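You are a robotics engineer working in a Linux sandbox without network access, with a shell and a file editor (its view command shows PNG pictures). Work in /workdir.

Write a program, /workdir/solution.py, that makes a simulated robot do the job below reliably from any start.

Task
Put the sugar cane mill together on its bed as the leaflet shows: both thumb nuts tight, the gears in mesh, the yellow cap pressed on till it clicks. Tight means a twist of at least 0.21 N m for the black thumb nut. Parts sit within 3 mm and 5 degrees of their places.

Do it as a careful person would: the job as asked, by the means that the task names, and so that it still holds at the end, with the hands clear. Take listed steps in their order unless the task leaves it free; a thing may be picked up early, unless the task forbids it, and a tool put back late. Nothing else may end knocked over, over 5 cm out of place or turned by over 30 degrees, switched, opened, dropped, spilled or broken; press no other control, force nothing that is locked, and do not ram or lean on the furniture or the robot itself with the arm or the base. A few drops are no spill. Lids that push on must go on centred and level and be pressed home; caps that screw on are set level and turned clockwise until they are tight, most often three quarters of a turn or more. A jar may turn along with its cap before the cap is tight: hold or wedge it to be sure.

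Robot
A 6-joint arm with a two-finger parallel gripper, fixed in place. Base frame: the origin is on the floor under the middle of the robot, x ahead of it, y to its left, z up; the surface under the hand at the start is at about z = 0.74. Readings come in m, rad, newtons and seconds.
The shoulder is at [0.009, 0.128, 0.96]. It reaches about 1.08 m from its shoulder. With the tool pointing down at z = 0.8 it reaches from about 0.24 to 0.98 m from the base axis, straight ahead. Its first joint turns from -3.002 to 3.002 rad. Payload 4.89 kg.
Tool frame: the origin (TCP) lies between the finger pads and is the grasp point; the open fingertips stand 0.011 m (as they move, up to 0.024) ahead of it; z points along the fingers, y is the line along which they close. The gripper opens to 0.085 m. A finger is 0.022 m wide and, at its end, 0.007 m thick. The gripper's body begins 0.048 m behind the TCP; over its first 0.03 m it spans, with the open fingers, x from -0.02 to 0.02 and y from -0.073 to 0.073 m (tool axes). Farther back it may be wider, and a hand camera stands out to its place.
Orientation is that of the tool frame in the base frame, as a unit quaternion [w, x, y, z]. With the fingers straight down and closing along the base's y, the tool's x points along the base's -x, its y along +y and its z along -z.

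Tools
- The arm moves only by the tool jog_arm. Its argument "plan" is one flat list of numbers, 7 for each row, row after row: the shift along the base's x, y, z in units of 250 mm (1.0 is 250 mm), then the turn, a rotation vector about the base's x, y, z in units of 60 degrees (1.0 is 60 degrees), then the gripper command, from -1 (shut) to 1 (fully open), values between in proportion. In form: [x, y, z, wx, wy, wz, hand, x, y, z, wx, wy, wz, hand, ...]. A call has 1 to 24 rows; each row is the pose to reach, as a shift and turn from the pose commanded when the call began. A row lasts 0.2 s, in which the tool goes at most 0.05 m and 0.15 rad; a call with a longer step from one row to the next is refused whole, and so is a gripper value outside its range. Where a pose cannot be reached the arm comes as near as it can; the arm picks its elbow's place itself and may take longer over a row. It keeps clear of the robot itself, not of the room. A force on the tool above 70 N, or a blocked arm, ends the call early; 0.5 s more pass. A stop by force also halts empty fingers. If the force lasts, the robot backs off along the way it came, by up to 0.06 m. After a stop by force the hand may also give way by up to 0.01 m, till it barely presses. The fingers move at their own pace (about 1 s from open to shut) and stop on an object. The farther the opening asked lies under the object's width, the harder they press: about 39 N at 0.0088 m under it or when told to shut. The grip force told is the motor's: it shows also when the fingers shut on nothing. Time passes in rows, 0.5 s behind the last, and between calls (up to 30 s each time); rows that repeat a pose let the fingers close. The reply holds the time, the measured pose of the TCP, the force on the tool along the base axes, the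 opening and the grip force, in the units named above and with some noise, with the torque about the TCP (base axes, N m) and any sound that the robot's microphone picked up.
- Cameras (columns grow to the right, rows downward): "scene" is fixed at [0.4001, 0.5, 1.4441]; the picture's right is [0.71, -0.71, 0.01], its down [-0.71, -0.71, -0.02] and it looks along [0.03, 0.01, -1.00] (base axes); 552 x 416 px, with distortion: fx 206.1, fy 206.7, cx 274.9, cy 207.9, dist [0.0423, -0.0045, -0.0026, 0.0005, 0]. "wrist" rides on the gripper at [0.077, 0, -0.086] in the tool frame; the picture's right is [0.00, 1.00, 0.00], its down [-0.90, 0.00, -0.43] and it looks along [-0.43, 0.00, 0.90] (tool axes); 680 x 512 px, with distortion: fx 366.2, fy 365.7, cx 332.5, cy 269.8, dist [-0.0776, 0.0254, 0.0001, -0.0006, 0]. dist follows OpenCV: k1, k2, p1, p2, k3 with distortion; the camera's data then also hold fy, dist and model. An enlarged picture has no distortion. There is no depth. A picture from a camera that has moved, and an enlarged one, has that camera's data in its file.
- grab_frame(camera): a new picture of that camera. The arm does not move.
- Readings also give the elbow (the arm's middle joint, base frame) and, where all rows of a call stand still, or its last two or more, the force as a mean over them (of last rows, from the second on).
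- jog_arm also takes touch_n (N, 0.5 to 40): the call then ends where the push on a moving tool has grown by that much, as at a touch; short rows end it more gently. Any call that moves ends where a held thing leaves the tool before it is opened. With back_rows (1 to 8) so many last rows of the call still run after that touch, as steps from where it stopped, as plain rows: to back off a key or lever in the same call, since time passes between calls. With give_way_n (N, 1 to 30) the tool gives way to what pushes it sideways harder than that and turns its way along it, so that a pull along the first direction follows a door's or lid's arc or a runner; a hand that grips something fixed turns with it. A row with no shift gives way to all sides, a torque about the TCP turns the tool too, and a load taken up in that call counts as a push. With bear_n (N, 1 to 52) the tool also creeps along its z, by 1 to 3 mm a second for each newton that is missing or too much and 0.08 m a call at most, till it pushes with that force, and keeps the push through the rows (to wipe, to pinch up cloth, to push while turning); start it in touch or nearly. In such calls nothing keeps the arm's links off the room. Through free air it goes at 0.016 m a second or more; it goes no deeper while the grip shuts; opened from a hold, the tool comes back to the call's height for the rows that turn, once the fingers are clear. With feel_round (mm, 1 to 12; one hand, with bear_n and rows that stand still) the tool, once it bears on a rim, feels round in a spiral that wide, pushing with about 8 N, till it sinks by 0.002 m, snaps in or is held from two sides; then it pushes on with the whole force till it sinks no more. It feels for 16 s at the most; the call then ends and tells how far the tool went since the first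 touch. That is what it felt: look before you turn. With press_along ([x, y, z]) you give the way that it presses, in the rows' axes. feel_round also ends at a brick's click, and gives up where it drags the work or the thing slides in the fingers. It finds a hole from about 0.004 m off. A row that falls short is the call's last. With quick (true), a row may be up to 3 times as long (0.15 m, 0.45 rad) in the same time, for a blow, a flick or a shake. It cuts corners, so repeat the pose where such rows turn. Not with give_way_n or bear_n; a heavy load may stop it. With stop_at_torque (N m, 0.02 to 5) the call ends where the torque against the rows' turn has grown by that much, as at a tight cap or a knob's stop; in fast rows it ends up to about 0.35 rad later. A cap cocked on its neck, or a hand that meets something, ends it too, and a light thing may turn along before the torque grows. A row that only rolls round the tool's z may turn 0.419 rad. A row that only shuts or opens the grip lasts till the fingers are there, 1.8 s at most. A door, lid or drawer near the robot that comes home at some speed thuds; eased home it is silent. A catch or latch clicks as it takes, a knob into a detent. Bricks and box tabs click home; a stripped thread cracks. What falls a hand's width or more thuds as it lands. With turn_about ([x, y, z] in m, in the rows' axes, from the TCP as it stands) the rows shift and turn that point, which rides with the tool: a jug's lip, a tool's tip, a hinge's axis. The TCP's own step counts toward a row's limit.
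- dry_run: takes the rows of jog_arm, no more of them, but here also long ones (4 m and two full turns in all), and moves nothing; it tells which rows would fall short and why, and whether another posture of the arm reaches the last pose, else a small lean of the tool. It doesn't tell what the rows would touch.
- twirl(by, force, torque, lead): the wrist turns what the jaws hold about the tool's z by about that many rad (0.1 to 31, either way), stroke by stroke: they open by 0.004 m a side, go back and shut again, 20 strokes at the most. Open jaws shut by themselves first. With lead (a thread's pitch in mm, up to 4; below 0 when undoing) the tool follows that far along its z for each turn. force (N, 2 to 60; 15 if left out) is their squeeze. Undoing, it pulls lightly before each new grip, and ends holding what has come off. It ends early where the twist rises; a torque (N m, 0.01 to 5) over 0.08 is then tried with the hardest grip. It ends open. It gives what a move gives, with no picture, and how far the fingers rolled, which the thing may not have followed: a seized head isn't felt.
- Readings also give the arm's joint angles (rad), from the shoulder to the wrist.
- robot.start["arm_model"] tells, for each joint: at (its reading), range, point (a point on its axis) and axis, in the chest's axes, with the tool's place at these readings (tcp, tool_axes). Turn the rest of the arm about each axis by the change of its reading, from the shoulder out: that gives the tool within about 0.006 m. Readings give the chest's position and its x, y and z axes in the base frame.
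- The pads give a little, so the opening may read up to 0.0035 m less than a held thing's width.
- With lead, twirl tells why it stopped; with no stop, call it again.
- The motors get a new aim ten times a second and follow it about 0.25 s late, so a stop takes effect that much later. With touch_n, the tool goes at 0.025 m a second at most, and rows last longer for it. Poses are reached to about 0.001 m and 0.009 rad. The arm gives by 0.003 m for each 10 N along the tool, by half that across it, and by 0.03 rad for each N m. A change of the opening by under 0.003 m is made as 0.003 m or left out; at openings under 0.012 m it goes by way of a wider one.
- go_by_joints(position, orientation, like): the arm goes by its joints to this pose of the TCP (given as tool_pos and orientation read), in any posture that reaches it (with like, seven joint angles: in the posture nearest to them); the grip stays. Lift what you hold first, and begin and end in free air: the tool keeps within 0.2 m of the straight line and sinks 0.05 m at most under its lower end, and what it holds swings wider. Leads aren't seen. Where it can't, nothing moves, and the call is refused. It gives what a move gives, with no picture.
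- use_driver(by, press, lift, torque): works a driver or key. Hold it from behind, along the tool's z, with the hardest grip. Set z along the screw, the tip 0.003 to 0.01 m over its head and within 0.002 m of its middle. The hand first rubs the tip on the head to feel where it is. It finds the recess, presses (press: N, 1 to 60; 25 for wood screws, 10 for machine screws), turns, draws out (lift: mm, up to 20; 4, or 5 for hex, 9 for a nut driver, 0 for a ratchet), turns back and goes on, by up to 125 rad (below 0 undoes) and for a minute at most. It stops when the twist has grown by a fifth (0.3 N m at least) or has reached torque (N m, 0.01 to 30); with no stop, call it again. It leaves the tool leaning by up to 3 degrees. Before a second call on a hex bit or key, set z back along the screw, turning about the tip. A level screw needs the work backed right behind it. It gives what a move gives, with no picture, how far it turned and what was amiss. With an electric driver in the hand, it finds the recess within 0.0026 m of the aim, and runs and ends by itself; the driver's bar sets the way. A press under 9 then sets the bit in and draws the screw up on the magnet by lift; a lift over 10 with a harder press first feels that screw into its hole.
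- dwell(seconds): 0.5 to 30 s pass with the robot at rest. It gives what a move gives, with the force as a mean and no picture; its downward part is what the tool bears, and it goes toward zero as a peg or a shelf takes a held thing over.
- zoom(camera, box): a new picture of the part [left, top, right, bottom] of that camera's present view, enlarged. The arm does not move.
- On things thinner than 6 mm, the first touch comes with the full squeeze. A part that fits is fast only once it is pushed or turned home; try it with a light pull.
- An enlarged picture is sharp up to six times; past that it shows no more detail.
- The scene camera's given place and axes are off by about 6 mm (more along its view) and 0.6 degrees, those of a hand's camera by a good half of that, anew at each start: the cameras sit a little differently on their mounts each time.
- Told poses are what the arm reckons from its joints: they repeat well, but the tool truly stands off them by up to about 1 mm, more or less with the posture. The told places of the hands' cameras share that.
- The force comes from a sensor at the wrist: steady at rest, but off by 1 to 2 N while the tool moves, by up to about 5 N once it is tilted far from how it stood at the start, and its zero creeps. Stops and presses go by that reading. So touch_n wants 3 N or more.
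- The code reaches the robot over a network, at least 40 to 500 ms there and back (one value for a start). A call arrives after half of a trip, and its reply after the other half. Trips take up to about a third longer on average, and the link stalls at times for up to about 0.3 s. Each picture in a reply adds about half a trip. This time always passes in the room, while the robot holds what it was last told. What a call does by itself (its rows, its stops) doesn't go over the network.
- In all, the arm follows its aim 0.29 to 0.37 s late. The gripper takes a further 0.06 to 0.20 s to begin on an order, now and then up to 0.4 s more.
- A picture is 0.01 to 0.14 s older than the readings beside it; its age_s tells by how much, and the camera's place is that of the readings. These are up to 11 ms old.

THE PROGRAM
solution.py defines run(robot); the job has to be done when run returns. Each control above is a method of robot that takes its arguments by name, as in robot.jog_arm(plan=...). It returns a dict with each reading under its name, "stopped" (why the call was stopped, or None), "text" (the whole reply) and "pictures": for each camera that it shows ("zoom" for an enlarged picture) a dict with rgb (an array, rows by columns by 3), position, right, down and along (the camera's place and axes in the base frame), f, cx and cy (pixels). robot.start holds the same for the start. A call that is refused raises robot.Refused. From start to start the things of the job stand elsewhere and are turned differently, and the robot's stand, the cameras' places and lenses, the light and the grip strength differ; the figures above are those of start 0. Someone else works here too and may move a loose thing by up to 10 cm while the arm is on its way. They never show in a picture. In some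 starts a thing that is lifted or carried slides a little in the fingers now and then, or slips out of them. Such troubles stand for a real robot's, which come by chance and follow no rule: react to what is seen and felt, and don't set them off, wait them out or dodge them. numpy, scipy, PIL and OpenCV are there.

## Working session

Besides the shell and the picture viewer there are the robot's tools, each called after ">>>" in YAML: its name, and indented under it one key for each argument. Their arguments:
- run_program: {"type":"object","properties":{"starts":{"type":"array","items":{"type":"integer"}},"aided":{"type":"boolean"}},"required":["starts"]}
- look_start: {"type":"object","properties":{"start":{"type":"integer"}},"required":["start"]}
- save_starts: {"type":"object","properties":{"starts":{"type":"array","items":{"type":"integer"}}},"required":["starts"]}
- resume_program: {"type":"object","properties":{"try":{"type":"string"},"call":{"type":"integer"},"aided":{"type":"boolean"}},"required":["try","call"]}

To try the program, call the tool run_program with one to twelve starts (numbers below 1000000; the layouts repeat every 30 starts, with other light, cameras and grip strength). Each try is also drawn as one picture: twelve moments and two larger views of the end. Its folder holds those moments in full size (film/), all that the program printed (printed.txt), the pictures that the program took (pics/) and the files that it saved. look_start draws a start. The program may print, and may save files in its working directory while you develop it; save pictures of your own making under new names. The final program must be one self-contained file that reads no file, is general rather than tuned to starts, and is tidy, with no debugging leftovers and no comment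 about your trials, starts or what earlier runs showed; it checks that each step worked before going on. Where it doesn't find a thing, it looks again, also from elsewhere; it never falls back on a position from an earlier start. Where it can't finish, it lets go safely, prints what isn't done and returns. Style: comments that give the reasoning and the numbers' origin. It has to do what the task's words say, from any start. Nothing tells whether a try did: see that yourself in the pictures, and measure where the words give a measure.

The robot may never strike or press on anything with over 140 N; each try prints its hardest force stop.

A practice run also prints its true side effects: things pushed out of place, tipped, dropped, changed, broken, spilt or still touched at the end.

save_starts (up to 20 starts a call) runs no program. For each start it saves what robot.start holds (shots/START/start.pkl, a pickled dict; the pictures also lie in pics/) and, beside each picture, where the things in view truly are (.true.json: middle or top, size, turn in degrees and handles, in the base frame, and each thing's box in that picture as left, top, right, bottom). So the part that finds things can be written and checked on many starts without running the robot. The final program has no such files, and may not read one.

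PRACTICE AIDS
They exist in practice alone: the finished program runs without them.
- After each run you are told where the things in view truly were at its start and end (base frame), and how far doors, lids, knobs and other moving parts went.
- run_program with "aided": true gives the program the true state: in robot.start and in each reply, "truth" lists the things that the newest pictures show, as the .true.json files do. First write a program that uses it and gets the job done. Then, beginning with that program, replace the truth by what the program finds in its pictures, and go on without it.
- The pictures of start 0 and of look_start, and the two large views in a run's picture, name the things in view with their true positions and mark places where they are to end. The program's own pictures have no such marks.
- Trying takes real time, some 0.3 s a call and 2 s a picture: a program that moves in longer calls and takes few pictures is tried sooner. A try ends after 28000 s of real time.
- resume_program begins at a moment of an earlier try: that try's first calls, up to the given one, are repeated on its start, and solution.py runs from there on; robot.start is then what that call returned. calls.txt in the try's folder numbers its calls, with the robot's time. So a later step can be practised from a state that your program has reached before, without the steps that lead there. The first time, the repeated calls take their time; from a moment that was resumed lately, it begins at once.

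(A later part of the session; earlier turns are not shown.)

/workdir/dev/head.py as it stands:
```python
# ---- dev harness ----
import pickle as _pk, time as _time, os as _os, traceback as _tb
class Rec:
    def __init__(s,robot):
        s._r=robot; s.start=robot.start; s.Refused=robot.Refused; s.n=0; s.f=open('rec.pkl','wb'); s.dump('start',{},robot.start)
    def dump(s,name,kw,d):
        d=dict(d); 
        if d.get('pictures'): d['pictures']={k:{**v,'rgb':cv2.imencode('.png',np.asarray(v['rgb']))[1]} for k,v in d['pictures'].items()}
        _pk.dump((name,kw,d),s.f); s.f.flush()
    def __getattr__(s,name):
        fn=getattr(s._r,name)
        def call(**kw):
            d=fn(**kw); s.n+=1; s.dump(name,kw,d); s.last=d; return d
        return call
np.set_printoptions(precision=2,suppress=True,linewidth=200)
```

View /tmp/m.png

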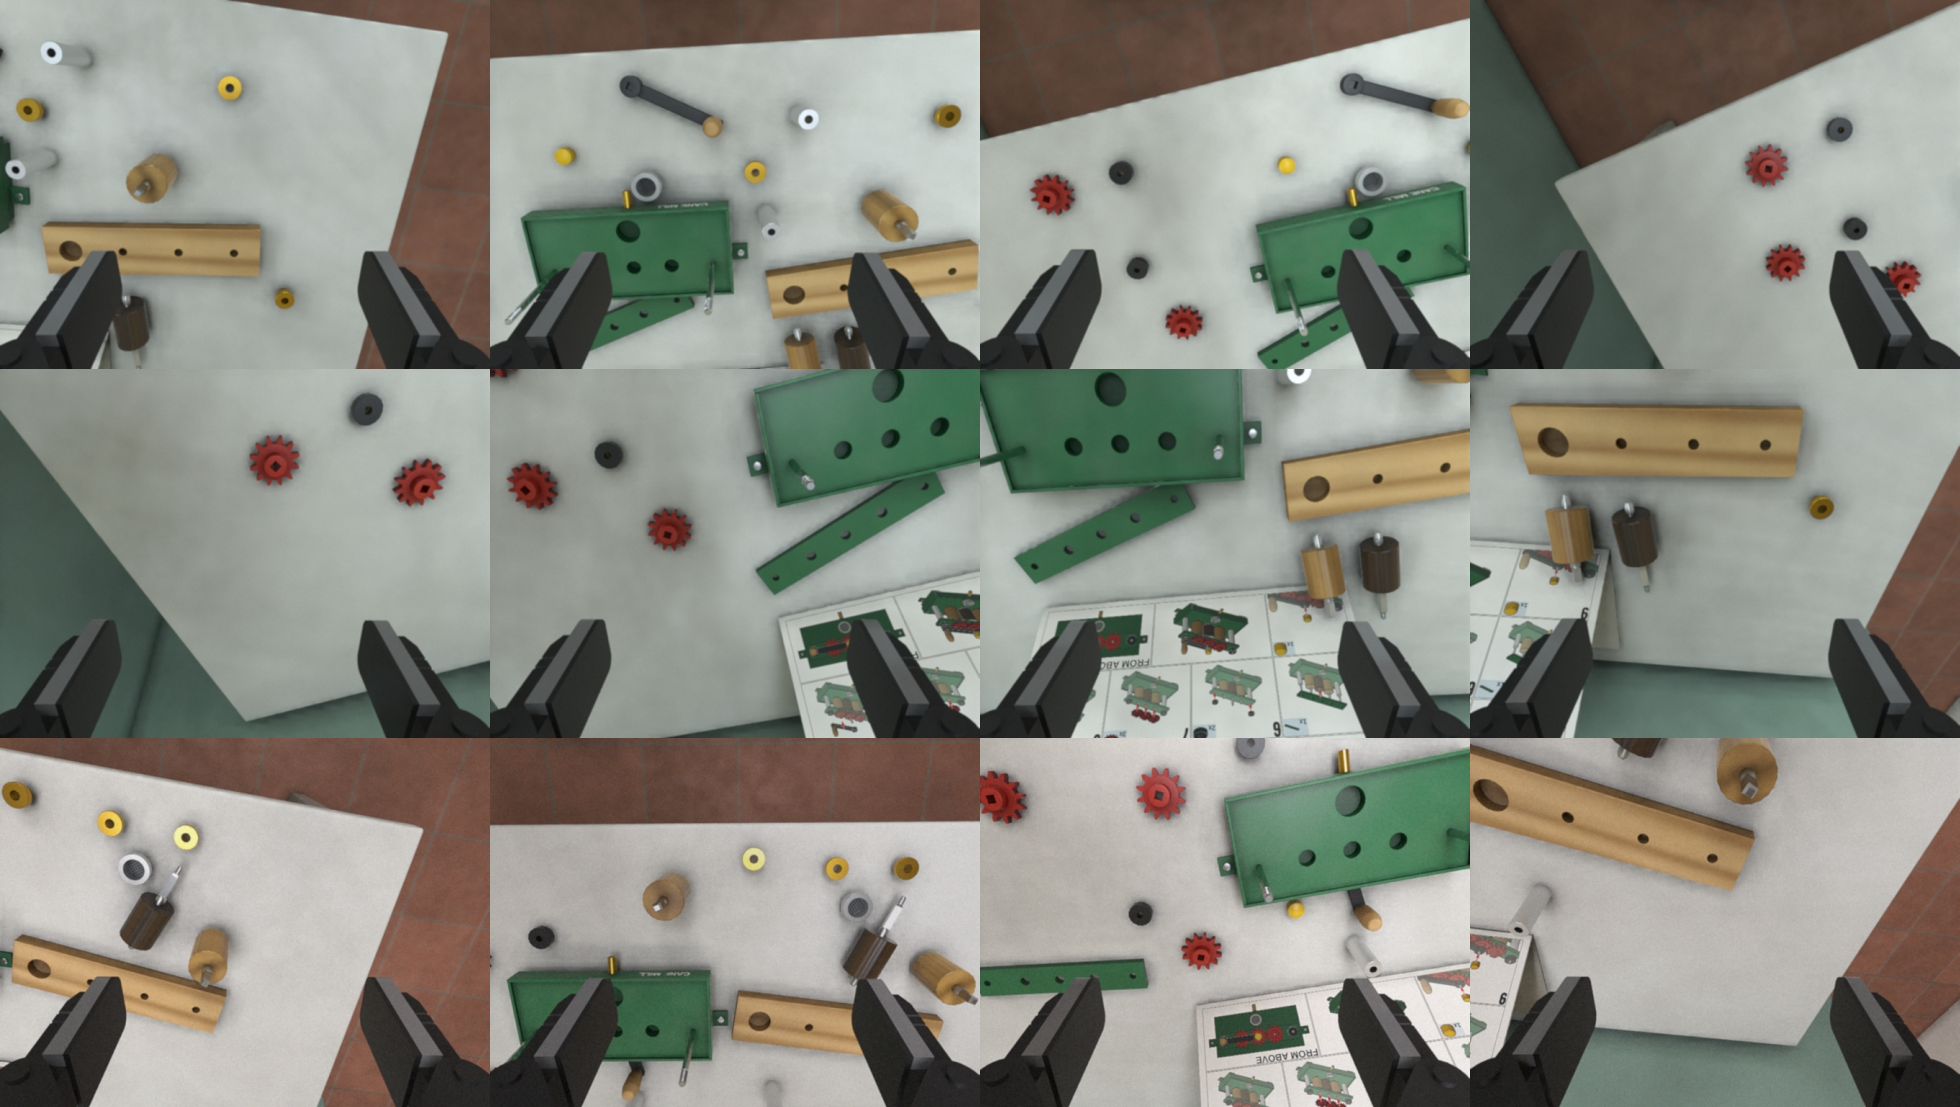

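```bash
cd /workdir; ls; ls src dev runs; cat dev/build.sh; cat src/10_geometry.py src/20_models.py
```

```text
__pycache__
dev
pics
runs
shots
solution.py
src
start0
dev:
base0.py
bed0.py
beds.pkl
build.sh
cal13.pkl
cal7.pkl
cal7b.pkl
cal7c.pkl
head.py
layout.py
lib.py
meas.py
meas2.py
meas3.py
mont.py
showlog.py
t_bed.py
t_cal.py
t_cal2.py
t_cal3.py
tail_survey.py
truth.py
util.py
vis0.py

runs:
002_start0
003_start11
004_start0
005_start13
006_start13
007_start0
007_start12
007_start16
007_start19
007_start4
007_start7

src:
10_geometry.py
20_models.py
30_vision.py
40_arm.py
50_find.py
#!/bin/bash
# build.sh TAIL : dev build; build.sh final : the real program
cd /workdir
cat src/*.py > dev/lib.py
if [ "$1" = final ]; then cp dev/lib.py solution.py; else cat dev/lib.py dev/head.py "$@" > solution.py; fi
python3 -m py_compile solution.py
"""Put the sugar cane mill together as its leaflet shows.

The hand camera is calibrated on the bed and the fingers, and the table is surveyed. Then
each part in turn is looked at, taken with a grasp that clears its neighbours, measured in
the fingers, lowered onto its place by feel, let go and looked at again.

Lengths are in metres and angles in radians, except in the tables of shapes (millimetres).
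A pose is a 4 x 4 matrix. The parts' sizes were measured in close-up pictures.
"""
import itertools

import cv2
import numpy as np
from scipy.spatial.transform import Rotation

MM = 0.001
DEG = np.pi / 180
UP = np.array([0.0, 0.0, 1.0])


class Setback(Exception):
    """A step did not work; looking again and repeating it may."""


class GiveUp(Exception):
    """The job cannot be finished."""


# ---------------------------------------------------------------------------- poses

def frame(axes=np.eye(3), origin=(0, 0, 0)):
    pose = np.eye(4)
    pose[:3, :3], pose[:3, 3] = axes, origin
    return pose


def shift(x=0.0, y=0.0, z=0.0):
    return frame(origin=(x, y, z))


def turn(x=0.0, y=0.0, z=0.0):
    """The pose that is turned by this rotation vector."""
    return frame(Rotation.from_rotvec([x, y, z]).as_matrix())


def twist(six):
    return shift(*six[:3]) @ turn(*six[3:6])


def inverse(pose):
    return frame(pose[:3, :3].T, -pose[:3, :3].T @ pose[:3, 3])


def carry(pose, points):
    """Points given in a pose's own axes, in the axes that the pose is given in."""
    return np.asarray(points, float) @ pose[:3, :3].T + pose[:3, 3]


def turn_between(start, end):
    return Rotation.from_matrix(end[:3, :3] @ start[:3, :3].T).as_rotvec()


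def swing(source, target):
    """The shortest rotation vector that turns one unit vector into another."""
    axis = np.cross(source, target)
    size = np.linalg.norm(axis)
    return axis / max(size, 1e-12) * np.arctan2(size, np.dot(source, target))


def turned(pose, rotation):
    """A pose turned about its own origin by a rotation vector in the outer axes."""
    return frame(turn(*rotation)[:3, :3] @ pose[:3, :3], pose[:3, 3])


def raised(pose, height):
    return shift(z=height) @ pose


def heading(vector):
    return np.arctan2(vector[1], vector[0])


def wrap(angle, period=2 * np.pi):
    return (angle + period / 2) % period - period / 2


def lean(axis):
    """The angle between an axis and the vertical, up or down."""
    return np.arccos(min(1.0, abs(axis[2])))


def apart(first, second):
    return np.linalg.norm(first[:3, 3] - second[:3, 3])


def hand_down(yaw, pitch=0.0):
    """Fingers down, the camera looking towards `yaw`; a positive pitch makes it look steeper."""
    return turn(z=yaw) @ turn(y=np.pi + pitch)


# ---------------------------------------------------------------------------- shapes

def spaced(low, high, step):
    return np.linspace(low, high, int(np.ceil(abs(high - low) / step)) + 1)


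def ring_edge(radius, z, x, y, step):
    """Edge samples, each a point and the edge's direction there."""
    count = int(np.clip(2 * np.pi * radius / step, 12, 72))
    angle = (np.arange(count) + 0.5) * 2 * np.pi / count
    cos, sin = np.cos(angle), np.sin(angle)
    return np.c_[x + radius * cos, y + radius * sin, z + 0 * cos, -sin, cos, 0 * cos]


def line_edge(start, end, step):
    along = np.subtract(end, start)
    length = np.linalg.norm(along)
    count = int(np.clip(length / step, 2, 30))
    share = (np.arange(count)[:, None] + 0.5) / count
    return np.c_[start + share * along, np.tile(along / length, (count, 1))]


def outline(corners):
    return list(zip(corners, corners[1:] + corners[:1]))


def box_lines(x0, x1, y0, y1, z0, z1):
    low, high = ([(x0, y0, z), (x1, y0, z), (x1, y1, z), (x0, y1, z)] for z in (z0, z1))
    return outline(low) + outline(high) + list(zip(low, high))


class Shape:
    """A rigid thing made of upright drums and boxes, with the edges that a camera sees of it.

    drums: (radius, low, high, x, y); boxes: (x0, x1, y0, y1, z0, z1); rims: (radius, z, x, y)
    of holes; lines: pairs of points. `hull` stands in for it where room is reckoned.
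    """

    def __init__(self, drums=(), boxes=(), rims=(), lines=(), hull=None, solid_edges=True):
        self.drums = np.array([(*d, 0, 0)[:5] for d in drums], float).reshape(-1, 5) * MM
        self.boxes = np.array(boxes, float).reshape(-1, 6) * MM
        self.rings = [np.array((*r, 0, 0)[:4]) * MM for r in rims]
        self.lines = [np.array(line, float) * MM for line in lines]
        self.walls = self.drums if solid_edges else []
        self.rings += [(r, z, x, y) for r, low, high, x, y in self.walls for z in (low, high)]
        if solid_edges:
            self.lines += [np.array(line) for box in self.boxes for line in box_lines(*box)]
        self.hull = hull or self
        self._skin = None

    def edges(self, eye, step):
        """Samples of the edges and drum outlines that can be seen from `eye`."""
        found = [ring_edge(*ring, step) for ring in self.rings]
        found += [line_edge(*line, step) for line in self.lines]
        for radius, low, high, x, y in self.walls:
            away = eye[:2] - (x, y)
            if np.linalg.norm(away) > radius:
                half = np.arccos(radius / np.linalg.norm(away))
                for angle in (heading(away) - half, heading(away) + half):
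                    foot = np.array([x + radius * np.cos(angle), y + radius * np.sin(angle), 0])
                    found.append(line_edge(foot + low * UP, foot + high * UP, step))
        found = np.vstack(found)
        return found[~self.hides(found[:, :3], eye)]

    def hides(self, points, eye, grown=-0.15 * MM):
        """Which points lie behind the thing; it is shrunk a little so as not to hide its own skin."""
        ray = eye - points
        ray = np.where(np.abs(ray) < 1e-9, 1e-9, ray)
        hidden = np.zeros(len(points), bool)
        for box in self.boxes:
            cuts = (box[0::2] - grown - points) / ray, (box[1::2] + grown - points) / ray
            enter, leave = np.minimum(*cuts).max(1), np.maximum(*cuts).min(1)
            hidden |= np.maximum(enter, 0) < np.minimum(leave, 1)
        flat = (ray[:, :2] ** 2).sum(1)
        for radius, low, high, x, y in self.drums:
            off = points[:, :2] - (x, y)
            middle = -(off * ray[:, :2]).sum(1) / flat
            half = middle ** 2 - ((off ** 2).sum(1) - (radius + grown) ** 2) / flat
            half = np.sqrt(np.maximum(half, 0))
            cuts = (low - grown - points[:, 2]) / ray[:, 2], (high + grown - points[:, 2]) / ray[:, 2]
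            enter = np.maximum(middle - half, np.minimum(*cuts))
            leave = np.minimum(middle + half, np.maximum(*cuts))
            hidden |= np.maximum(enter, 0) < np.minimum(leave, 1)
        return hidden

    def distance(self, points):
        """Signed distances from points to the hull."""
        nearest = np.full(len(points), np.inf)
        outs = [np.maximum(box[0::2] - points, points - box[1::2]) for box in self.hull.boxes]
        outs += [np.c_[np.hypot(points[:, 0] - x, points[:, 1] - y) - radius,
                       np.maximum(low - points[:, 2], points[:, 2] - high)]
                 for radius, low, high, x, y in self.hull.drums]
        for out in outs:
            gap = np.linalg.norm(np.maximum(out, 0), axis=1) + np.minimum(out.max(1), 0)
            nearest = np.minimum(nearest, gap)
        return nearest

    @property
    def skin(self):
        """Points on the hull, closer together than a finger is thick unless the face is large."""
        if self._skin is None:
            clouds = []
            for box in self.hull.boxes:
                sides = [spaced(a, b, max(3.5 * MM, (b - a) / 50)) for a, b in box.reshape(3, 2)]
                grid = np.stack(np.meshgrid(*sides), -1).reshape(-1, 3)
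                clouds.append(grid[(np.isclose(grid, box[0::2]) | np.isclose(grid, box[1::2])).any(1)])
            for radius, low, high, x, y in self.hull.drums:
                rings = [(radius, z) for z in spaced(low, high, 3.5 * MM)]
                rings += [(r, z) for r in spaced(0, radius, 5 * MM)[:-1] for z in (low, high)]
                clouds += [ring_edge(r, z, x, y, 3.5 * MM)[:, :3] for r, z in rings]
            self._skin = np.vstack(clouds)
        return self._skin


# ---------------------------------------------------------------------------- the mill

# The bed's axes: the origin is the middle bush hole in the bed's floor, x runs along the row
# of holes (to the right as the leaflet draws it) and y points away from the spout.
TABLE_NOMINAL = 0.74
FLOOR_HEIGHT = 32 * MM
ROLLER_XS = (0, -50, 50)
STUD_XS = (-105, 105)
DRAIN_Y = -52
BED_RIMS = [(9.55, 0, x, 0) for x in ROLLER_XS] + [(15.6, 0, 0, DRAIN_Y)]
BED_WALLS = [(-130, 130, -80, -76, 0, 5), (-130, 130, 41, 45, 0, 5),
             (-130, -126, -80, 45, 0, 5), (126, 130, -80, 45, 0, 5)]
BED_BODY = [(-130, 130, -80, 45, -20, 0)] + BED_WALLS
STUDS = [(3.9, 0, 100, x, 0) for x in STUD_XS]
BED_HOLES = Shape(drums=STUDS, boxes=BED_WALLS, rims=BED_RIMS, solid_edges=False)
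BED = Shape(drums=STUDS, boxes=BED_BODY, rims=BED_RIMS, solid_edges=False,
            lines=outline([(-130, -80, 5), (130, -80, 5), (130, 45, 5), (-130, 45, 5)]),
            hull=Shape(drums=STUDS, boxes=BED_BODY + [
                (-128, -98, -70, 37, -32, -20), (98, 128, -70, 37, -32, -20),   # feet
                (-154, -128, -13, 13, -32, -24), (128, 154, -13, 13, -32, -24),  # bolted tabs
                (-5, 5, -101, -80, -20, -7)]))                                   # spout


# ---------------------------------------------------------------------------- the hand

# Where the hand camera is meant to sit in the tool's axes: right, down, along and place.
CAMERA_TILT = 25.5 * DEG
MOUNT = shift(0.077, 0, -0.086) @ turn(y=-CAMERA_TILT) @ turn(z=np.pi / 2)
FULL_OPENING = 0.085


def fingertip(opening):
    """How far the tips stand ahead of the TCP: 11 mm when open, then on the arc of a 57 mm link."""
    return (np.sqrt(57.2 ** 2 - (opening / MM / 2 - 5.3) ** 2) - 32.3) * MM


def hand_shape(opening, whole=True):
    """The gripper in the tool's axes; if `whole`, with its camera and the wrist."""
    pad, tip = opening / MM / 2, fingertip(opening) / MM
    finger = [(-11, 11, pad, pad + 7, tip - 38, tip),
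              (-8, 8, pad + 7, pad + 13, tip - 38, tip - 6),
              (-19.5, 19.5, pad + 1, pad + 16, tip - 52, tip - 37),
              (-14, 14, pad + 16, pad + 34, tip - 60, tip - 42),
              (-14, 14, pad + 20, max(50, pad + 34), tip - 72, tip - 55),
              (-19.5, 19.5, max(pad - 12, 3), pad + 12, tip - 68, tip - 50)]
    other = [(x0, x1, -y1, -y0, z0, z1) for x0, x1, y0, y1, z0, z1 in finger]
    body = [(-19.5, 19.5, -30, 30, -100, -48), (-19.5, 19.5, -72, 72, -98, tip - 68)]
    fittings = [(-56, -30, -14, 14, -123, -83), (30, 70, -8, 8, -128, -102), (62, 99, -15, 15, -117, -81)]
    wrist = [(39, -190, -99), (60, -300, -190)]
    return Shape(boxes=finger + other + body + fittings * whole, drums=wrist * whole, solid_edges=False)
```

```bash
cd /workdir; cat src/30_vision.py src/40_arm.py src/50_find.py
```

```text
# ---------------------------------------------------------------------------- pictures

class View:
    """One undistorted picture and the pose of the camera that took it."""

    def __init__(self, picture, mount_error=np.eye(4), opening=None):
        axes = np.array([picture["right"], picture["down"], picture["along"]]).T
        self.told = frame(Rotation.from_matrix(axes).as_matrix(), picture["position"])
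        self.pose = self.told @ mount_error
        self.tool = self.told @ inverse(MOUNT)
        self.focal = picture["f"]
        self.centre = np.array([picture["cx"], picture["cy"]])
        self.rgb = np.asarray(picture["rgb"])
        self.size = np.array(self.rgb.shape[1::-1])
        self.hand = [] if opening is None else [(hand_shape(opening, whole=False), self.tool)]
        self._cache = {}

    def cached(self, key, make):
        if key not in self._cache:
            self._cache[key] = make()
        return self._cache[key]

    def project(self, seen):
        """Pixels of points given in the camera's axes."""
        return seen[..., :2] / np.maximum(seen[..., 2:], 1e-3) * self.focal + self.centre

    def pixels(self, points):
        return self.project(carry(inverse(self.pose), points))

    def inside(self, pixels):
        return ((pixels > 2) & (pixels < self.size - 3)).all(-1)

    def on_plane(self, pixels, height):
        """Where the rays through these pixels meet the level plane at this height."""
        flat = (np.asarray(pixels, float) - self.centre) / self.focal
        rays = np.concatenate([flat, np.ones_like(flat[..., :1])], -1) @ self.pose[:3, :3].T
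        return self.pose[:3, 3] + rays * (height - self.pose[2, 3]) / np.minimum(rays[..., 2:], -1e-3)

    def pixel_size(self, point):
        return np.linalg.norm(point - self.pose[:3, 3]) / self.focal

    @property
    def tones(self):
        """Logarithmic colour, so that an edge counts the same in shade as in light."""
        return self.cached("tones", lambda: cv2.GaussianBlur(np.log(self.rgb + np.float32(25)), (0, 0), 0.8))

    def edge_field(self, blur):
        """Twice the edge normal's angle as (cos, sin), shrunk where the edge is no more than grain."""
        def make():
            gx, gy = (cv2.Sobel(self.tones, -1, *order) / 8 for order in ((1, 0), (0, 1)))
            xx, yy, xy = (cv2.GaussianBlur(p.sum(2), (0, 0), blur) for p in (gx * gx, gy * gy, gx * gy))
            return np.dstack([xx - yy, 2 * xy]) / (xx + yy + 3 * np.median(xx + yy))[..., None]
        return self.cached(blur, make)

    def edges(self, shape, pose, blockers=(), spacing=5):
        """A shape's edge samples that this picture can show, about `spacing` pixels apart."""
        eye = self.pose[:3, 3]
        edges = shape.edges(carry(inverse(pose), eye), spacing * self.pixel_size(pose[:3, 3]))
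        points = carry(pose, edges[:, :3])
        free = self.inside(self.pixels(points))
        for other, where in [*self.hand, *blockers]:
            back = inverse(where)
            free &= ~other.hides(carry(back, points), carry(back, eye), 0.3 * MM)
        return edges[free]

    def trace(self, edges, pose, offsets=np.zeros(3)):
        """Pixels and picture normals of edge samples at a pose in the camera's axes."""
        points = carry(pose, edges[:, :3]) + offsets
        pixels = self.project(points)
        along = self.project(points + 1e-5 * edges[:, 3:] @ pose[:3, :3].T) - pixels
        return pixels, along[..., ::-1] * (1, -1) / (np.linalg.norm(along, axis=-1, keepdims=True) + 1e-12)

    def agreement(self, edges, pose, offsets=np.zeros((1, 3)), blur=1.0):
        """For each offset of a pose, how well the picture's edges follow a shape's: 0 is chance, 1 is all."""
        if len(edges) == 0:
            return np.zeros(len(offsets))
        pixels, normals = self.trace(edges, inverse(self.pose) @ pose, (offsets @ self.pose[:3, :3])[:, None])
        field = sample(self.edge_field(blur), pixels)
        nx, ny = normals[..., 0], normals[..., 1]
        return (field[..., 0] * (nx * nx - ny * ny) + field[..., 1] * 2 * nx * ny).mean(1)

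    def crossings(self, pixels, normals, reach):
        """Places (pixels along each normal) and strengths of the edges that the normals cross."""
        steps = np.arange(-reach - 1, reach + 1.1, 0.5)
        line = pixels[:, None] + steps[:, None] * normals[:, None]
        beside = (normals[:, ::-1] * (1, -1))[:, None]
        profile = sum(sample(self.tones, line + k * beside, cv2.BORDER_REPLICATE) for k in (-1.5, 0, 1.5)) / 3
        slope = np.linalg.norm(profile[:, 2:] - profile[:, :-2], axis=2)
        before, here, after = slope[:, :-2], slope[:, 1:-1], slope[:, 2:]
        peak = (here > before) & (here >= after)
        fine = 0.25 * (before - after) / np.where(peak, before - 2 * here + after, -1)
        return steps[2:-2] + fine * peak, here * peak


def sample(image, pixels, border=cv2.BORDER_CONSTANT):
    return cv2.remap(image, pixels.astype(np.float32), None, cv2.INTER_LINEAR, borderMode=border)


def fit_edges(sightings, spread, widths):
    """Fit unknowns, all zero at first, so that model edges fall on picture edges.

    sightings: (view, edge samples, function from the unknowns to the pose in the camera's axes).
    spread: how far each unknown is likely to be from zero. widths: how far, in pixels, an edge
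    is looked for in each round. Every nearby picture edge pulls by its strength and nearness,
    so that a wrong neighbour loses out as the width shrinks.
    """
    sightings = [s for s in sightings if len(s[1])]
    unknowns, prior = np.zeros(len(spread)), np.diag(np.asarray(spread, float) ** -2)
    for width in widths if sightings else ():
        slopes, places, strengths = [], [], []
        for view, edges, pose_of in sightings:
            pixels, normals = view.trace(edges, pose_of(unknowns))
            moved = [view.project(carry(pose_of(unknowns + nudge), edges[:, :3]))
                     for nudge in 1e-5 * np.eye(len(spread))]
            slopes.append(((np.array(moved) - pixels) * normals).sum(2).T / 1e-5)
            place, strength = view.crossings(pixels, normals, int(2.5 * width) + 2)
            places.append(place)
            strengths.append(strength * view.inside(pixels)[:, None])
        slopes, places, strengths = np.vstack(slopes), np.vstack(places), np.vstack(strengths)
        step = np.zeros(len(spread))
        for _ in range(8):
            miss = (places - (slopes @ step)[:, None]) / width
            pull = np.minimum(strengths, 0.3) ** 2 * np.exp(-0.5 * miss ** 2)
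            # Steps in tone under 3 % a pixel are mostly grain or shading.
            pull /= pull.sum(1, keepdims=True) + 0.03 ** 2
            # Neighbouring samples err alike, so only about one in four is worth counting.
            scale = 0.25 / width ** 2
            step = np.linalg.solve(scale * (slopes.T * pull.sum(1)) @ slopes + prior,
                                   scale * slopes.T @ (pull * places).sum(1) - prior @ unknowns)
        unknowns = unknowns + step
    return unknowns


# ---------------------------------------------------------------------------- the arm

ROW_SHIFT, ROW_TURN, MOST_ROWS = 0.048, 0.14, 24     # just inside what jog_arm allows
JOINTS = [0, 1, 3, 4, 5, 6]                          # the third of the seven readings is a dummy


class Arm:
    """Moves, grips and pictures, with the latest readings."""

    def __init__(self, robot):
        self.robot = robot
        self.model = {key: np.array(value) for key, value in robot.start["arm_model"].items()}
        self.chest = frame(np.array(robot.start["chest axes"]).T, robot.start["chest position"])
        self.mount_error = np.eye(4)
        # The told places of the TCP and of the camera differ by a steady fraction of a millimetre.
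        # The camera's has more digits, so the readings are brought into line with it.
        self.bias = np.zeros(3)
        self.read(robot.start)
        self.grip = 2 * min(self.opening / FULL_OPENING, 1.0) - 1
        self.frame_size = np.array(robot.start["pictures"]["wrist"]["rgb"].shape[1::-1])
        self.lens = robot.start["pictures"]["wrist"]

    def read(self, reply):
        w, x, y, z = reply["orientation"]
        self.pose = frame(Rotation.from_quat([x, y, z, w]).as_matrix(), reply["tool_pos"] + self.bias)
        self.joints = np.array(reply["joint angles"])[JOINTS]
        self.opening = reply["gripper_width"]
        self.force = np.array(reply.get("mean force", reply["force"]))
        self.reply = reply
        return reply

    def forward(self, joints):
        """The tool's pose at these joint angles, and each joint's axis and a point on it."""
        pose, axes, points = self.chest, [], []
        for k, angle in zip(JOINTS, joints):
            point, axis = self.model["point"][k], self.model["axis"][k]
            axes.append(pose[:3, :3] @ axis)
            points.append(carry(pose, point))
            pose = pose @ shift(*point) @ turn(*axis * (angle - self.model["at"][k])) @ shift(*-point)
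        return pose @ frame(self.model["tool_axes"].T, self.model["tcp"]), np.array(axes), np.array(points)

    def solve(self, target):
        """Joint angles for a pose in the start's elbow-up posture, or None if it is awkward to reach."""
        joints = self.model["at"][JOINTS].astype(float)
        home = self.forward(joints)[0]
        foot = carry(self.chest, self.model["point"][0])
        joints[0] += wrap(heading(target[:3, 3] - foot) - heading(home[:3, 3] - foot))
        joints[5] += wrap(joints[0] - self.model["at"][0] - heading(target[:3, 1]) + heading(home[:3, 1]))
        for _ in range(25):
            pose, axes, points = self.forward(joints)
            error = np.r_[target[:3, 3] - pose[:3, 3], turn_between(pose, target)]
            if np.abs(error).max() < 1e-4:
                break
            slopes = np.c_[np.cross(axes, pose[:3, 3] - points), axes].T
            step = np.linalg.solve(slopes.T @ slopes + 1e-5 * np.eye(6), slopes.T @ error)
            joints += step / max(1.0, np.abs(step).max() / 0.5)
        else:
            return None
        joints[5] = wrap(joints[5])
        # Keep off the stretched elbow, the wrist's singular line and the roll's stops, and do not
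        # fold the upper arm back to where the robot's own camera mast stands.
        easy = joints[1] > -0.25 and 0.3 < joints[2] < 2.6 and 0.4 < joints[4] < 2.74 and abs(joints[5]) < 2.85
        return joints if easy else None

    def jog(self, steps, **options):
        """Run rows, each a shift and a rotation vector from where the tool is aimed now."""
        rows = np.c_[np.array(steps) / np.repeat([0.25, 60 * DEG], 3), np.full(len(steps), self.grip)]
        return self.read(self.robot.jog_arm(plan=rows.ravel().tolist(), **options))

    def move(self, target, speed=0.2):
        """Go straight to a pose through free air, rolling the way round that the wrist allows."""
        tip = swing(self.pose[:3, 2], target[:3, 2])
        roll = turn_between(turned(self.pose, tip), target) @ target[:3, 2]
        joints = self.solve(target)
        if joints is not None:
            expected = (joints[5] - self.joints[5]) - (joints[0] - self.joints[0])
            roll = expected + wrap(roll - expected)
        start, way = self.pose, target[:3, 3] - self.pose[:3, 3]
        # Eased rows peak at 1.5 times their mean length.
        count = int(1.5 * max(np.linalg.norm(way) / min(0.2 * speed, ROW_SHIFT),
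                              np.hypot(np.linalg.norm(tip), roll) / ROW_TURN)) + 1
        share = np.arange(count + 1) / count
        poses = [shift(*way * s) @ turned(start, tip * s) @ turn(z=roll * s) for s in share ** 2 * (3 - 2 * share)]
        poses.append(poses[-1])
        for first in range(0, count + 1, MOST_ROWS):
            base = poses[first]
            reply = self.jog([np.r_[pose[:3, 3] - base[:3, 3], turn_between(base, pose)]
                              for pose in poses[first + 1:first + 1 + MOST_ROWS]])
            if reply["stopped"] or "out of reach" in reply["text"]:
                raise Setback(f"a move ended early: {reply['stopped'] or 'out of reach'}")

    def set_opening(self, opening):
        self.grip = float(np.clip(2 * opening / FULL_OPENING - 1, -1, 1))
        self.jog(np.zeros((2, 6)))

    def picture(self, point=None, span=None):
        """An enlarged hand camera picture `span` wide round a point, or the whole view."""
        box = np.r_[0, 0, self.frame_size]
        if point is not None:
            seen = carry(inverse(self.pose @ MOUNT @ self.mount_error), point)
            middle = seen[:2] / seen[2] * self.lens["f"] + (self.lens["cx"], self.lens["cy"])
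            half = self.frame_size / 2 * np.clip(span / seen[2] * self.lens["f"] / self.frame_size[0], 1 / 6, 1)
            middle = np.clip(middle, half, self.frame_size - half)
            box = np.r_[middle - half, middle + half]
        reply = self.robot.zoom(camera="wrist", box=[int(round(edge)) for edge in box])
        view = View(reply["pictures"]["zoom"], self.mount_error, self.opening)
        self.bias = self.bias + 0.3 * (view.tool[:3, 3] - self.pose[:3, 3])
        self.pose = view.tool
        return view


# ---------------------------------------------------------------------------- finding things

def offsets_within(reach, step):
    """Level offsets on a square grid."""
    side = spaced(-reach, reach, step)
    return np.array([(x, y, 0) for x in side for y in side])


def search(view, shape, poses, offsets, blockers=(), blur=1.5):
    """The best agreement among some poses, each tried at all the offsets, and its pose."""
    best = (-1.0, poses[0])
    for pose in poses:
        edges = view.edges(shape, pose, blockers, spacing=7)
        scores = view.agreement(edges, pose, offsets, blur) * min(1.0, len(edges) / 12)
        if scores.max() > best[0]:
            best = (scores.max(), shift(*offsets[scores.argmax()]) @ pose)
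    return best


def green_patches(view, height):
    """Poses of the green areas that are as broad as the bed, the largest first."""
    step = 4 * MM
    xs = spaced(-1.2, 1.2, step)
    grid = np.stack([*np.meshgrid(xs, xs), np.full((len(xs), len(xs)), height)], -1)
    pixels = view.pixels(grid)
    red, green, blue = np.moveaxis(sample(view.rgb, pixels).astype(float), 2, 0)
    # The bed's paint is far greener than the wall's, even under glare.
    mask = (green > 1.17 * red + 2) & (green > 1.08 * blue + 2) & (np.linalg.norm(grid[..., :2], axis=2) < 1.1)
    mask = cv2.morphologyEx(mask.astype(np.uint8), cv2.MORPH_CLOSE, np.ones((5, 5)))
    mask = cv2.morphologyEx(mask, cv2.MORPH_OPEN, cv2.getStructuringElement(cv2.MORPH_ELLIPSE, (19, 19)))
    count, labels = cv2.connectedComponents(mask)
    patches = []
    for label in range(1, count):
        points = grid[labels == label]
        area = len(points) * step ** 2
        if 0.015 < area < 0.08:
            long_side = np.linalg.eigh(np.cov(points[:, :2].T))[1][:, 1]
            patches.append((abs(np.log(area / 0.035)), shift(*points.mean(0)) @ turn(z=heading(long_side))))
    return [pose for _, pose in sorted(patches, key=lambda patch: patch[0])]
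```

```bash
cd /workdir; cat dev/head.py dev/util.py dev/truth.py dev/tail_survey.py dev/t_cal3.py dev/mont.py
```

```text
# ---- dev harness ----
import pickle as _pk, time as _time, os as _os, traceback as _tb
class Rec:
    def __init__(s,robot):
        s._r=robot; s.start=robot.start; s.Refused=robot.Refused; s.n=0; s.f=open('rec.pkl','wb'); s.dump('start',{},robot.start)
    def dump(s,name,kw,d):
        d=dict(d); 
        if d.get('pictures'): d['pictures']={k:{**v,'rgb':cv2.imencode('.png',np.asarray(v['rgb']))[1]} for k,v in d['pictures'].items()}
        _pk.dump((name,kw,d),s.f); s.f.flush()
    def __getattr__(s,name):
        fn=getattr(s._r,name)
        def call(**kw):
            d=fn(**kw); s.n+=1; s.dump(name,kw,d); s.last=d; return d
        return call
np.set_printoptions(precision=2,suppress=True,linewidth=200)
import sys,pickle,glob; sys.path.insert(0,'/workdir/dev')
from lib import *
from mont import mont
np.set_printoptions(precision=2,suppress=True,linewidth=200)
def load(run,pics=True):
    if not str(run).startswith('/'): run=glob.glob(f'/workdir/runs/{int(run):03d}_*')[0]
    out=[]; f=open(run+'/rec.pkl','rb')
    while True:
        try: n,kw,d=pickle.load(f)
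        except EOFError: return out
        if pics and d.get('pictures'):
            for v in d['pictures'].values(): v['rgb']=cv2.imdecode(v['rgb'],1)
        out.append((n,kw,d))
def overlay(view,items,k=1.5,gamma=0.8):
    im=cv2.resize((255*(view.rgb[...,::-1]/255.)**gamma).astype(np.uint8),None,fx=k,fy=k,interpolation=cv2.INTER_CUBIC)
    for it in items:
        E,pose=it[:2]; col=it[2] if len(it)>2 else (255,0,255)
        if isinstance(E,Shape): E=view.edges(E,pose)
        for u in view.pixels(carry(pose,E[:,:3])): cv2.circle(im,tuple(np.round(((u+.5)*k-.5)*16).astype(int).tolist()),14,col,-1,cv2.LINE_AA,4)
    return im
def views_of(run,mount=np.eye(4)):
    V=[];w=0.085
    for n,kw,d in load(run):
        w=d.get('gripper_width',w)
        if n=='zoom': v=View(d['pictures']['zoom'],mount,w); v.w=w; v.truth=d.get('truth'); V.append(v)
    return V
def survey_of(s):
    M,B=pickle.load(open('/workdir/dev/cal7c.pkl','rb'))[s]
    V=views_of(f'/workdir/runs/007_start{s}',M)
    return V[-15:-7],B,V
import json,glob
def truth(s):
    out={}
    for c in ('scene','wrist'):
        for t in json.load(open(f'/workdir/shots/{s}/pics/000_{c}.true.json'))['things']:
            out[(t['name'],tuple(t['centre']))]=t
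    return list(out.values())
def run(robot):
    robot=Rec(robot); arm=Arm(robot)
    def vantage(point,yaw,dist,pitches=(0,)):
        for pitch in pitches:
            R=hand_down(yaw,pitch); cam=R@MOUNT
            T=shift(*(point-cam[:3,3]-dist*cam[:3,2]))@R
            if arm.solve(T) is not None: return T
    cands=green_patches(View(robot.start['pictures']['scene']),0.772)
    for c in cands:
        p=c[:3,3]
        T=vantage(p,heading(p),0.40,(0.1,0,-0.2))
        if T is None: continue
        arm.move(T); v=arm.picture(p,0.5)
        c=(green_patches(v,0.772) or [c])[0]
        if c[:3,1]@p<0: c=c@turn(z=np.pi)
        s,bed=search(v,BED,[c@shift(y=0.0175)@turn(z=a*DEG) for a in np.arange(-6,6.1,1)],offsets_within(0.02,0.002))
        print('bed',round(s,2),bed[:3,3])
        if s>0.4: break
    back=heading(bed[:3,1]); p=carry(bed,[0,-0.015,0])
    for dy,dist,pit in ((0,0.30,0),(1.5,0.30,0),(2.6,0.30,0),(-2.6,0.30,0),(-1.5,0.30,0),(0,0.36,-0.4)):
        T=vantage(p,back+dy,dist,(pit,))
        if T is None: print('skip',dy); continue
        arm.move(T); arm.picture(p,0.25)
    tcp=lambda z:carry(arm.pose,[0.011,0,z])
    arm.picture(tcp(-0.005),0.125)
    for y in (-0.13,0.12):
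        for x in (-0.45,-0.15,0.15,0.45)[::1 if y<0 else -1]:
            p=carry(bed,[x,y,-0.032])
            T=vantage(p,back-x*0.6,0.46,(0.15,0.3,0.44,0,-0.15,-0.3))
            if T is None: print('skip',x,y); continue
            arm.move(T); arm.picture(p,0.62)
    T=shift(*carry(bed,[0.05,-0.04,0.2]))@hand_down(back)
    arm.move(T); arm.picture(tcp(-0.005),0.125)
    for w in (0.055,0.03,0.012,0):
        arm.set_opening(w); arm.picture(tcp(-0.005),0.125)
    arm.move(raised(T,-0.165)); arm.picture()
    d=arm.jog([[0,0,-0.002*k,0,0,0] for k in range(1,12)],touch_n=3); print(d['stopped'],arm.pose[2,3]*1e3,arm.force)
    arm.read(robot.dwell(seconds=0.5)); print(arm.pose[2,3]*1e3,arm.force)
    for k in range(3):
        arm.jog([[0,0,-0.001,0,0,0]]*3); print(arm.pose[2,3]*1e3,arm.force)
    arm.picture()
    arm.move(T)
from util import *
cal=pickle.load(open('cal7b.pkl','rb'))
touch={0:797.7,4:797.95,7:797.55,12:797.35,16:798.3,19:797.95}
LINES=[((11,1.55,-7),(11,1.55,-32),1),((11,6.65,-7),(11,6.65,-32),1),((11,2,-4),(11,6,-4),2),((-11,0,-8),(-11,0,-30),1),((-5,0,0),(5,0,0),2)]
def fl(w,k,sg):
    pad=42.6; tip=fingertip(0.0852)/MM
    return line_edge(*[np.array([q[0],sg*(pad+q[1]),tip+q[2]])*MM for q in LINES[k][:2]],.0007)
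S=[];spread=[.001]*5;data=[];ims=[]
for j,s in enumerate(touch):
    V=views_of(f'/workdir/runs/007_start{s}'); M,B=cal[s]; n=len(V)-17; W=V[1:1+n]+[V[0]]
    F=[V[1+n],V[-7]]
    for w in V: w.pose=w.told@M
    E=np.vstack([fl(F[0],k,sg) for k in range(5) for sg in (1,-1)])
    g=spaced(-.003,.003,.0004); off=np.array([(x,y,z) for x in g for y in g for z in g])
    sc=sum(f.agreement(E,f.tool,off@f.tool[:3,:3].T) for f in F)/2; o=off[sc.argmax()]; print(s,sc.max().round(2),o*1e3)
    i=5+10*j; spread+=[.003]*3+[.006]*3+[.01,.01,.01,.03]
    from scipy.optimize import least_squares
    def bp(w,x,M=M,B=B): return inverse(w.told@M@twist(x[:6]))@B@shift(*x[6:9])@turn(z=x[9])
    def fp(w,x,M=M): return inverse(w.told@M@twist(x[:6]))@w.tool
    P=np.array([[0,0,0],[.05,0,0],[-.05,0,0],[0,-.052,0]]); sp=np.array(spread[-10:])
    x0=least_squares(lambda x:np.r_[np.concatenate([(w.project(carry(bp(w,x),P))-w.pixels(carry(B,P))).ravel() for w in W]+[(F[0].project(carry(fp(F[0],x),E[::20,:3]))-F[0].pixels(carry(F[0].tool@shift(*o),E[::20,:3]))).ravel()]),x/sp*.1],np.zeros(10),x_scale=sp).x
    for w in W: S.append((w,w.edges(BED_HOLES,B,spacing=4),(lambda x,w=w,i=i,bp=bp,x0=x0:bp(w,x0+x[i:i+10]))))
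    for f in F:
        for k in range(5):
            for sg in (1,-1):
                S.append((f,fl(f,k,sg),(lambda x,f=f,i=i,k=k,sg=sg,fp=fp,x0=x0:fp(f,x0+x[i:i+10])@shift(*np.eye(3)[LINES[k][2]]*x[k]*(sg if LINES[k][2]==1 else 1)))))
    data.append((s,M,B,x0,i,W,F,E))
x=fit_edges(S,spread,[4,3,2,1.5,1,.7]); print(x[:5]*1e3); out={}
for s,M,B,x0,i,W,F,E in data:
    y=x0+x[i:i+10]; M=M@twist(y[:6]); B=B@shift(*y[6:9])@turn(z=y[9]); out[s]=(M,B)
    print(s,M[:3,3]*1e3,Rotation.from_matrix(M[:3,:3]).as_rotvec()*1e3,B[:3,3]*1e3,'tip',round(touch[s]-B[2,3]*1e3,2))
    for w in W:
        w.pose=w.told@M
        y=fit_edges([(w,w.edges(BED_HOLES,B,spacing=3),lambda y:inverse(w.pose)@B@shift(y[0],y[1])@turn(z=y[2]))],[.003,.003,.02],[2,1,.7]); print(y*1e3,end='')
    print(); F[0].pose=F[0].told@M; ims.append(overlay(F[0],[(E[::3],F[0].tool)],1.3,.6)[100:500])
pickle.dump(out,open('cal7c.pkl','wb')); mont(ims[:4],'/tmp/m.png',2,1)
import sys, cv2, numpy as np
def mont(files, out, cols=2, scale=1.0, crop=None):
    ims=[cv2.imread(f) if isinstance(f,str) else f for f in files]
    if crop: ims=[i[crop[1]:crop[3],crop[0]:crop[2]] for i in ims]
    ims=[cv2.resize(i,None,fx=scale,fy=scale,interpolation=cv2.INTER_CUBIC if scale>1 else cv2.INTER_AREA) for i in ims]
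    h=max(i.shape[0] for i in ims); w=max(i.shape[1] for i in ims)
    rows=(len(ims)+cols-1)//cols
    M=np.zeros((rows*h,cols*w,3),np.uint8)
    for k,i in enumerate(ims):
        M[(k//cols)*h:(k//cols)*h+i.shape[0],(k%cols)*w:(k%cols)*w+i.shape[1]]=i
    cv2.imwrite(out,M)
if __name__=='__main__':
    mont(sys.argv[4:],sys.argv[1],int(sys.argv[2]),float(sys.argv[3]))
```

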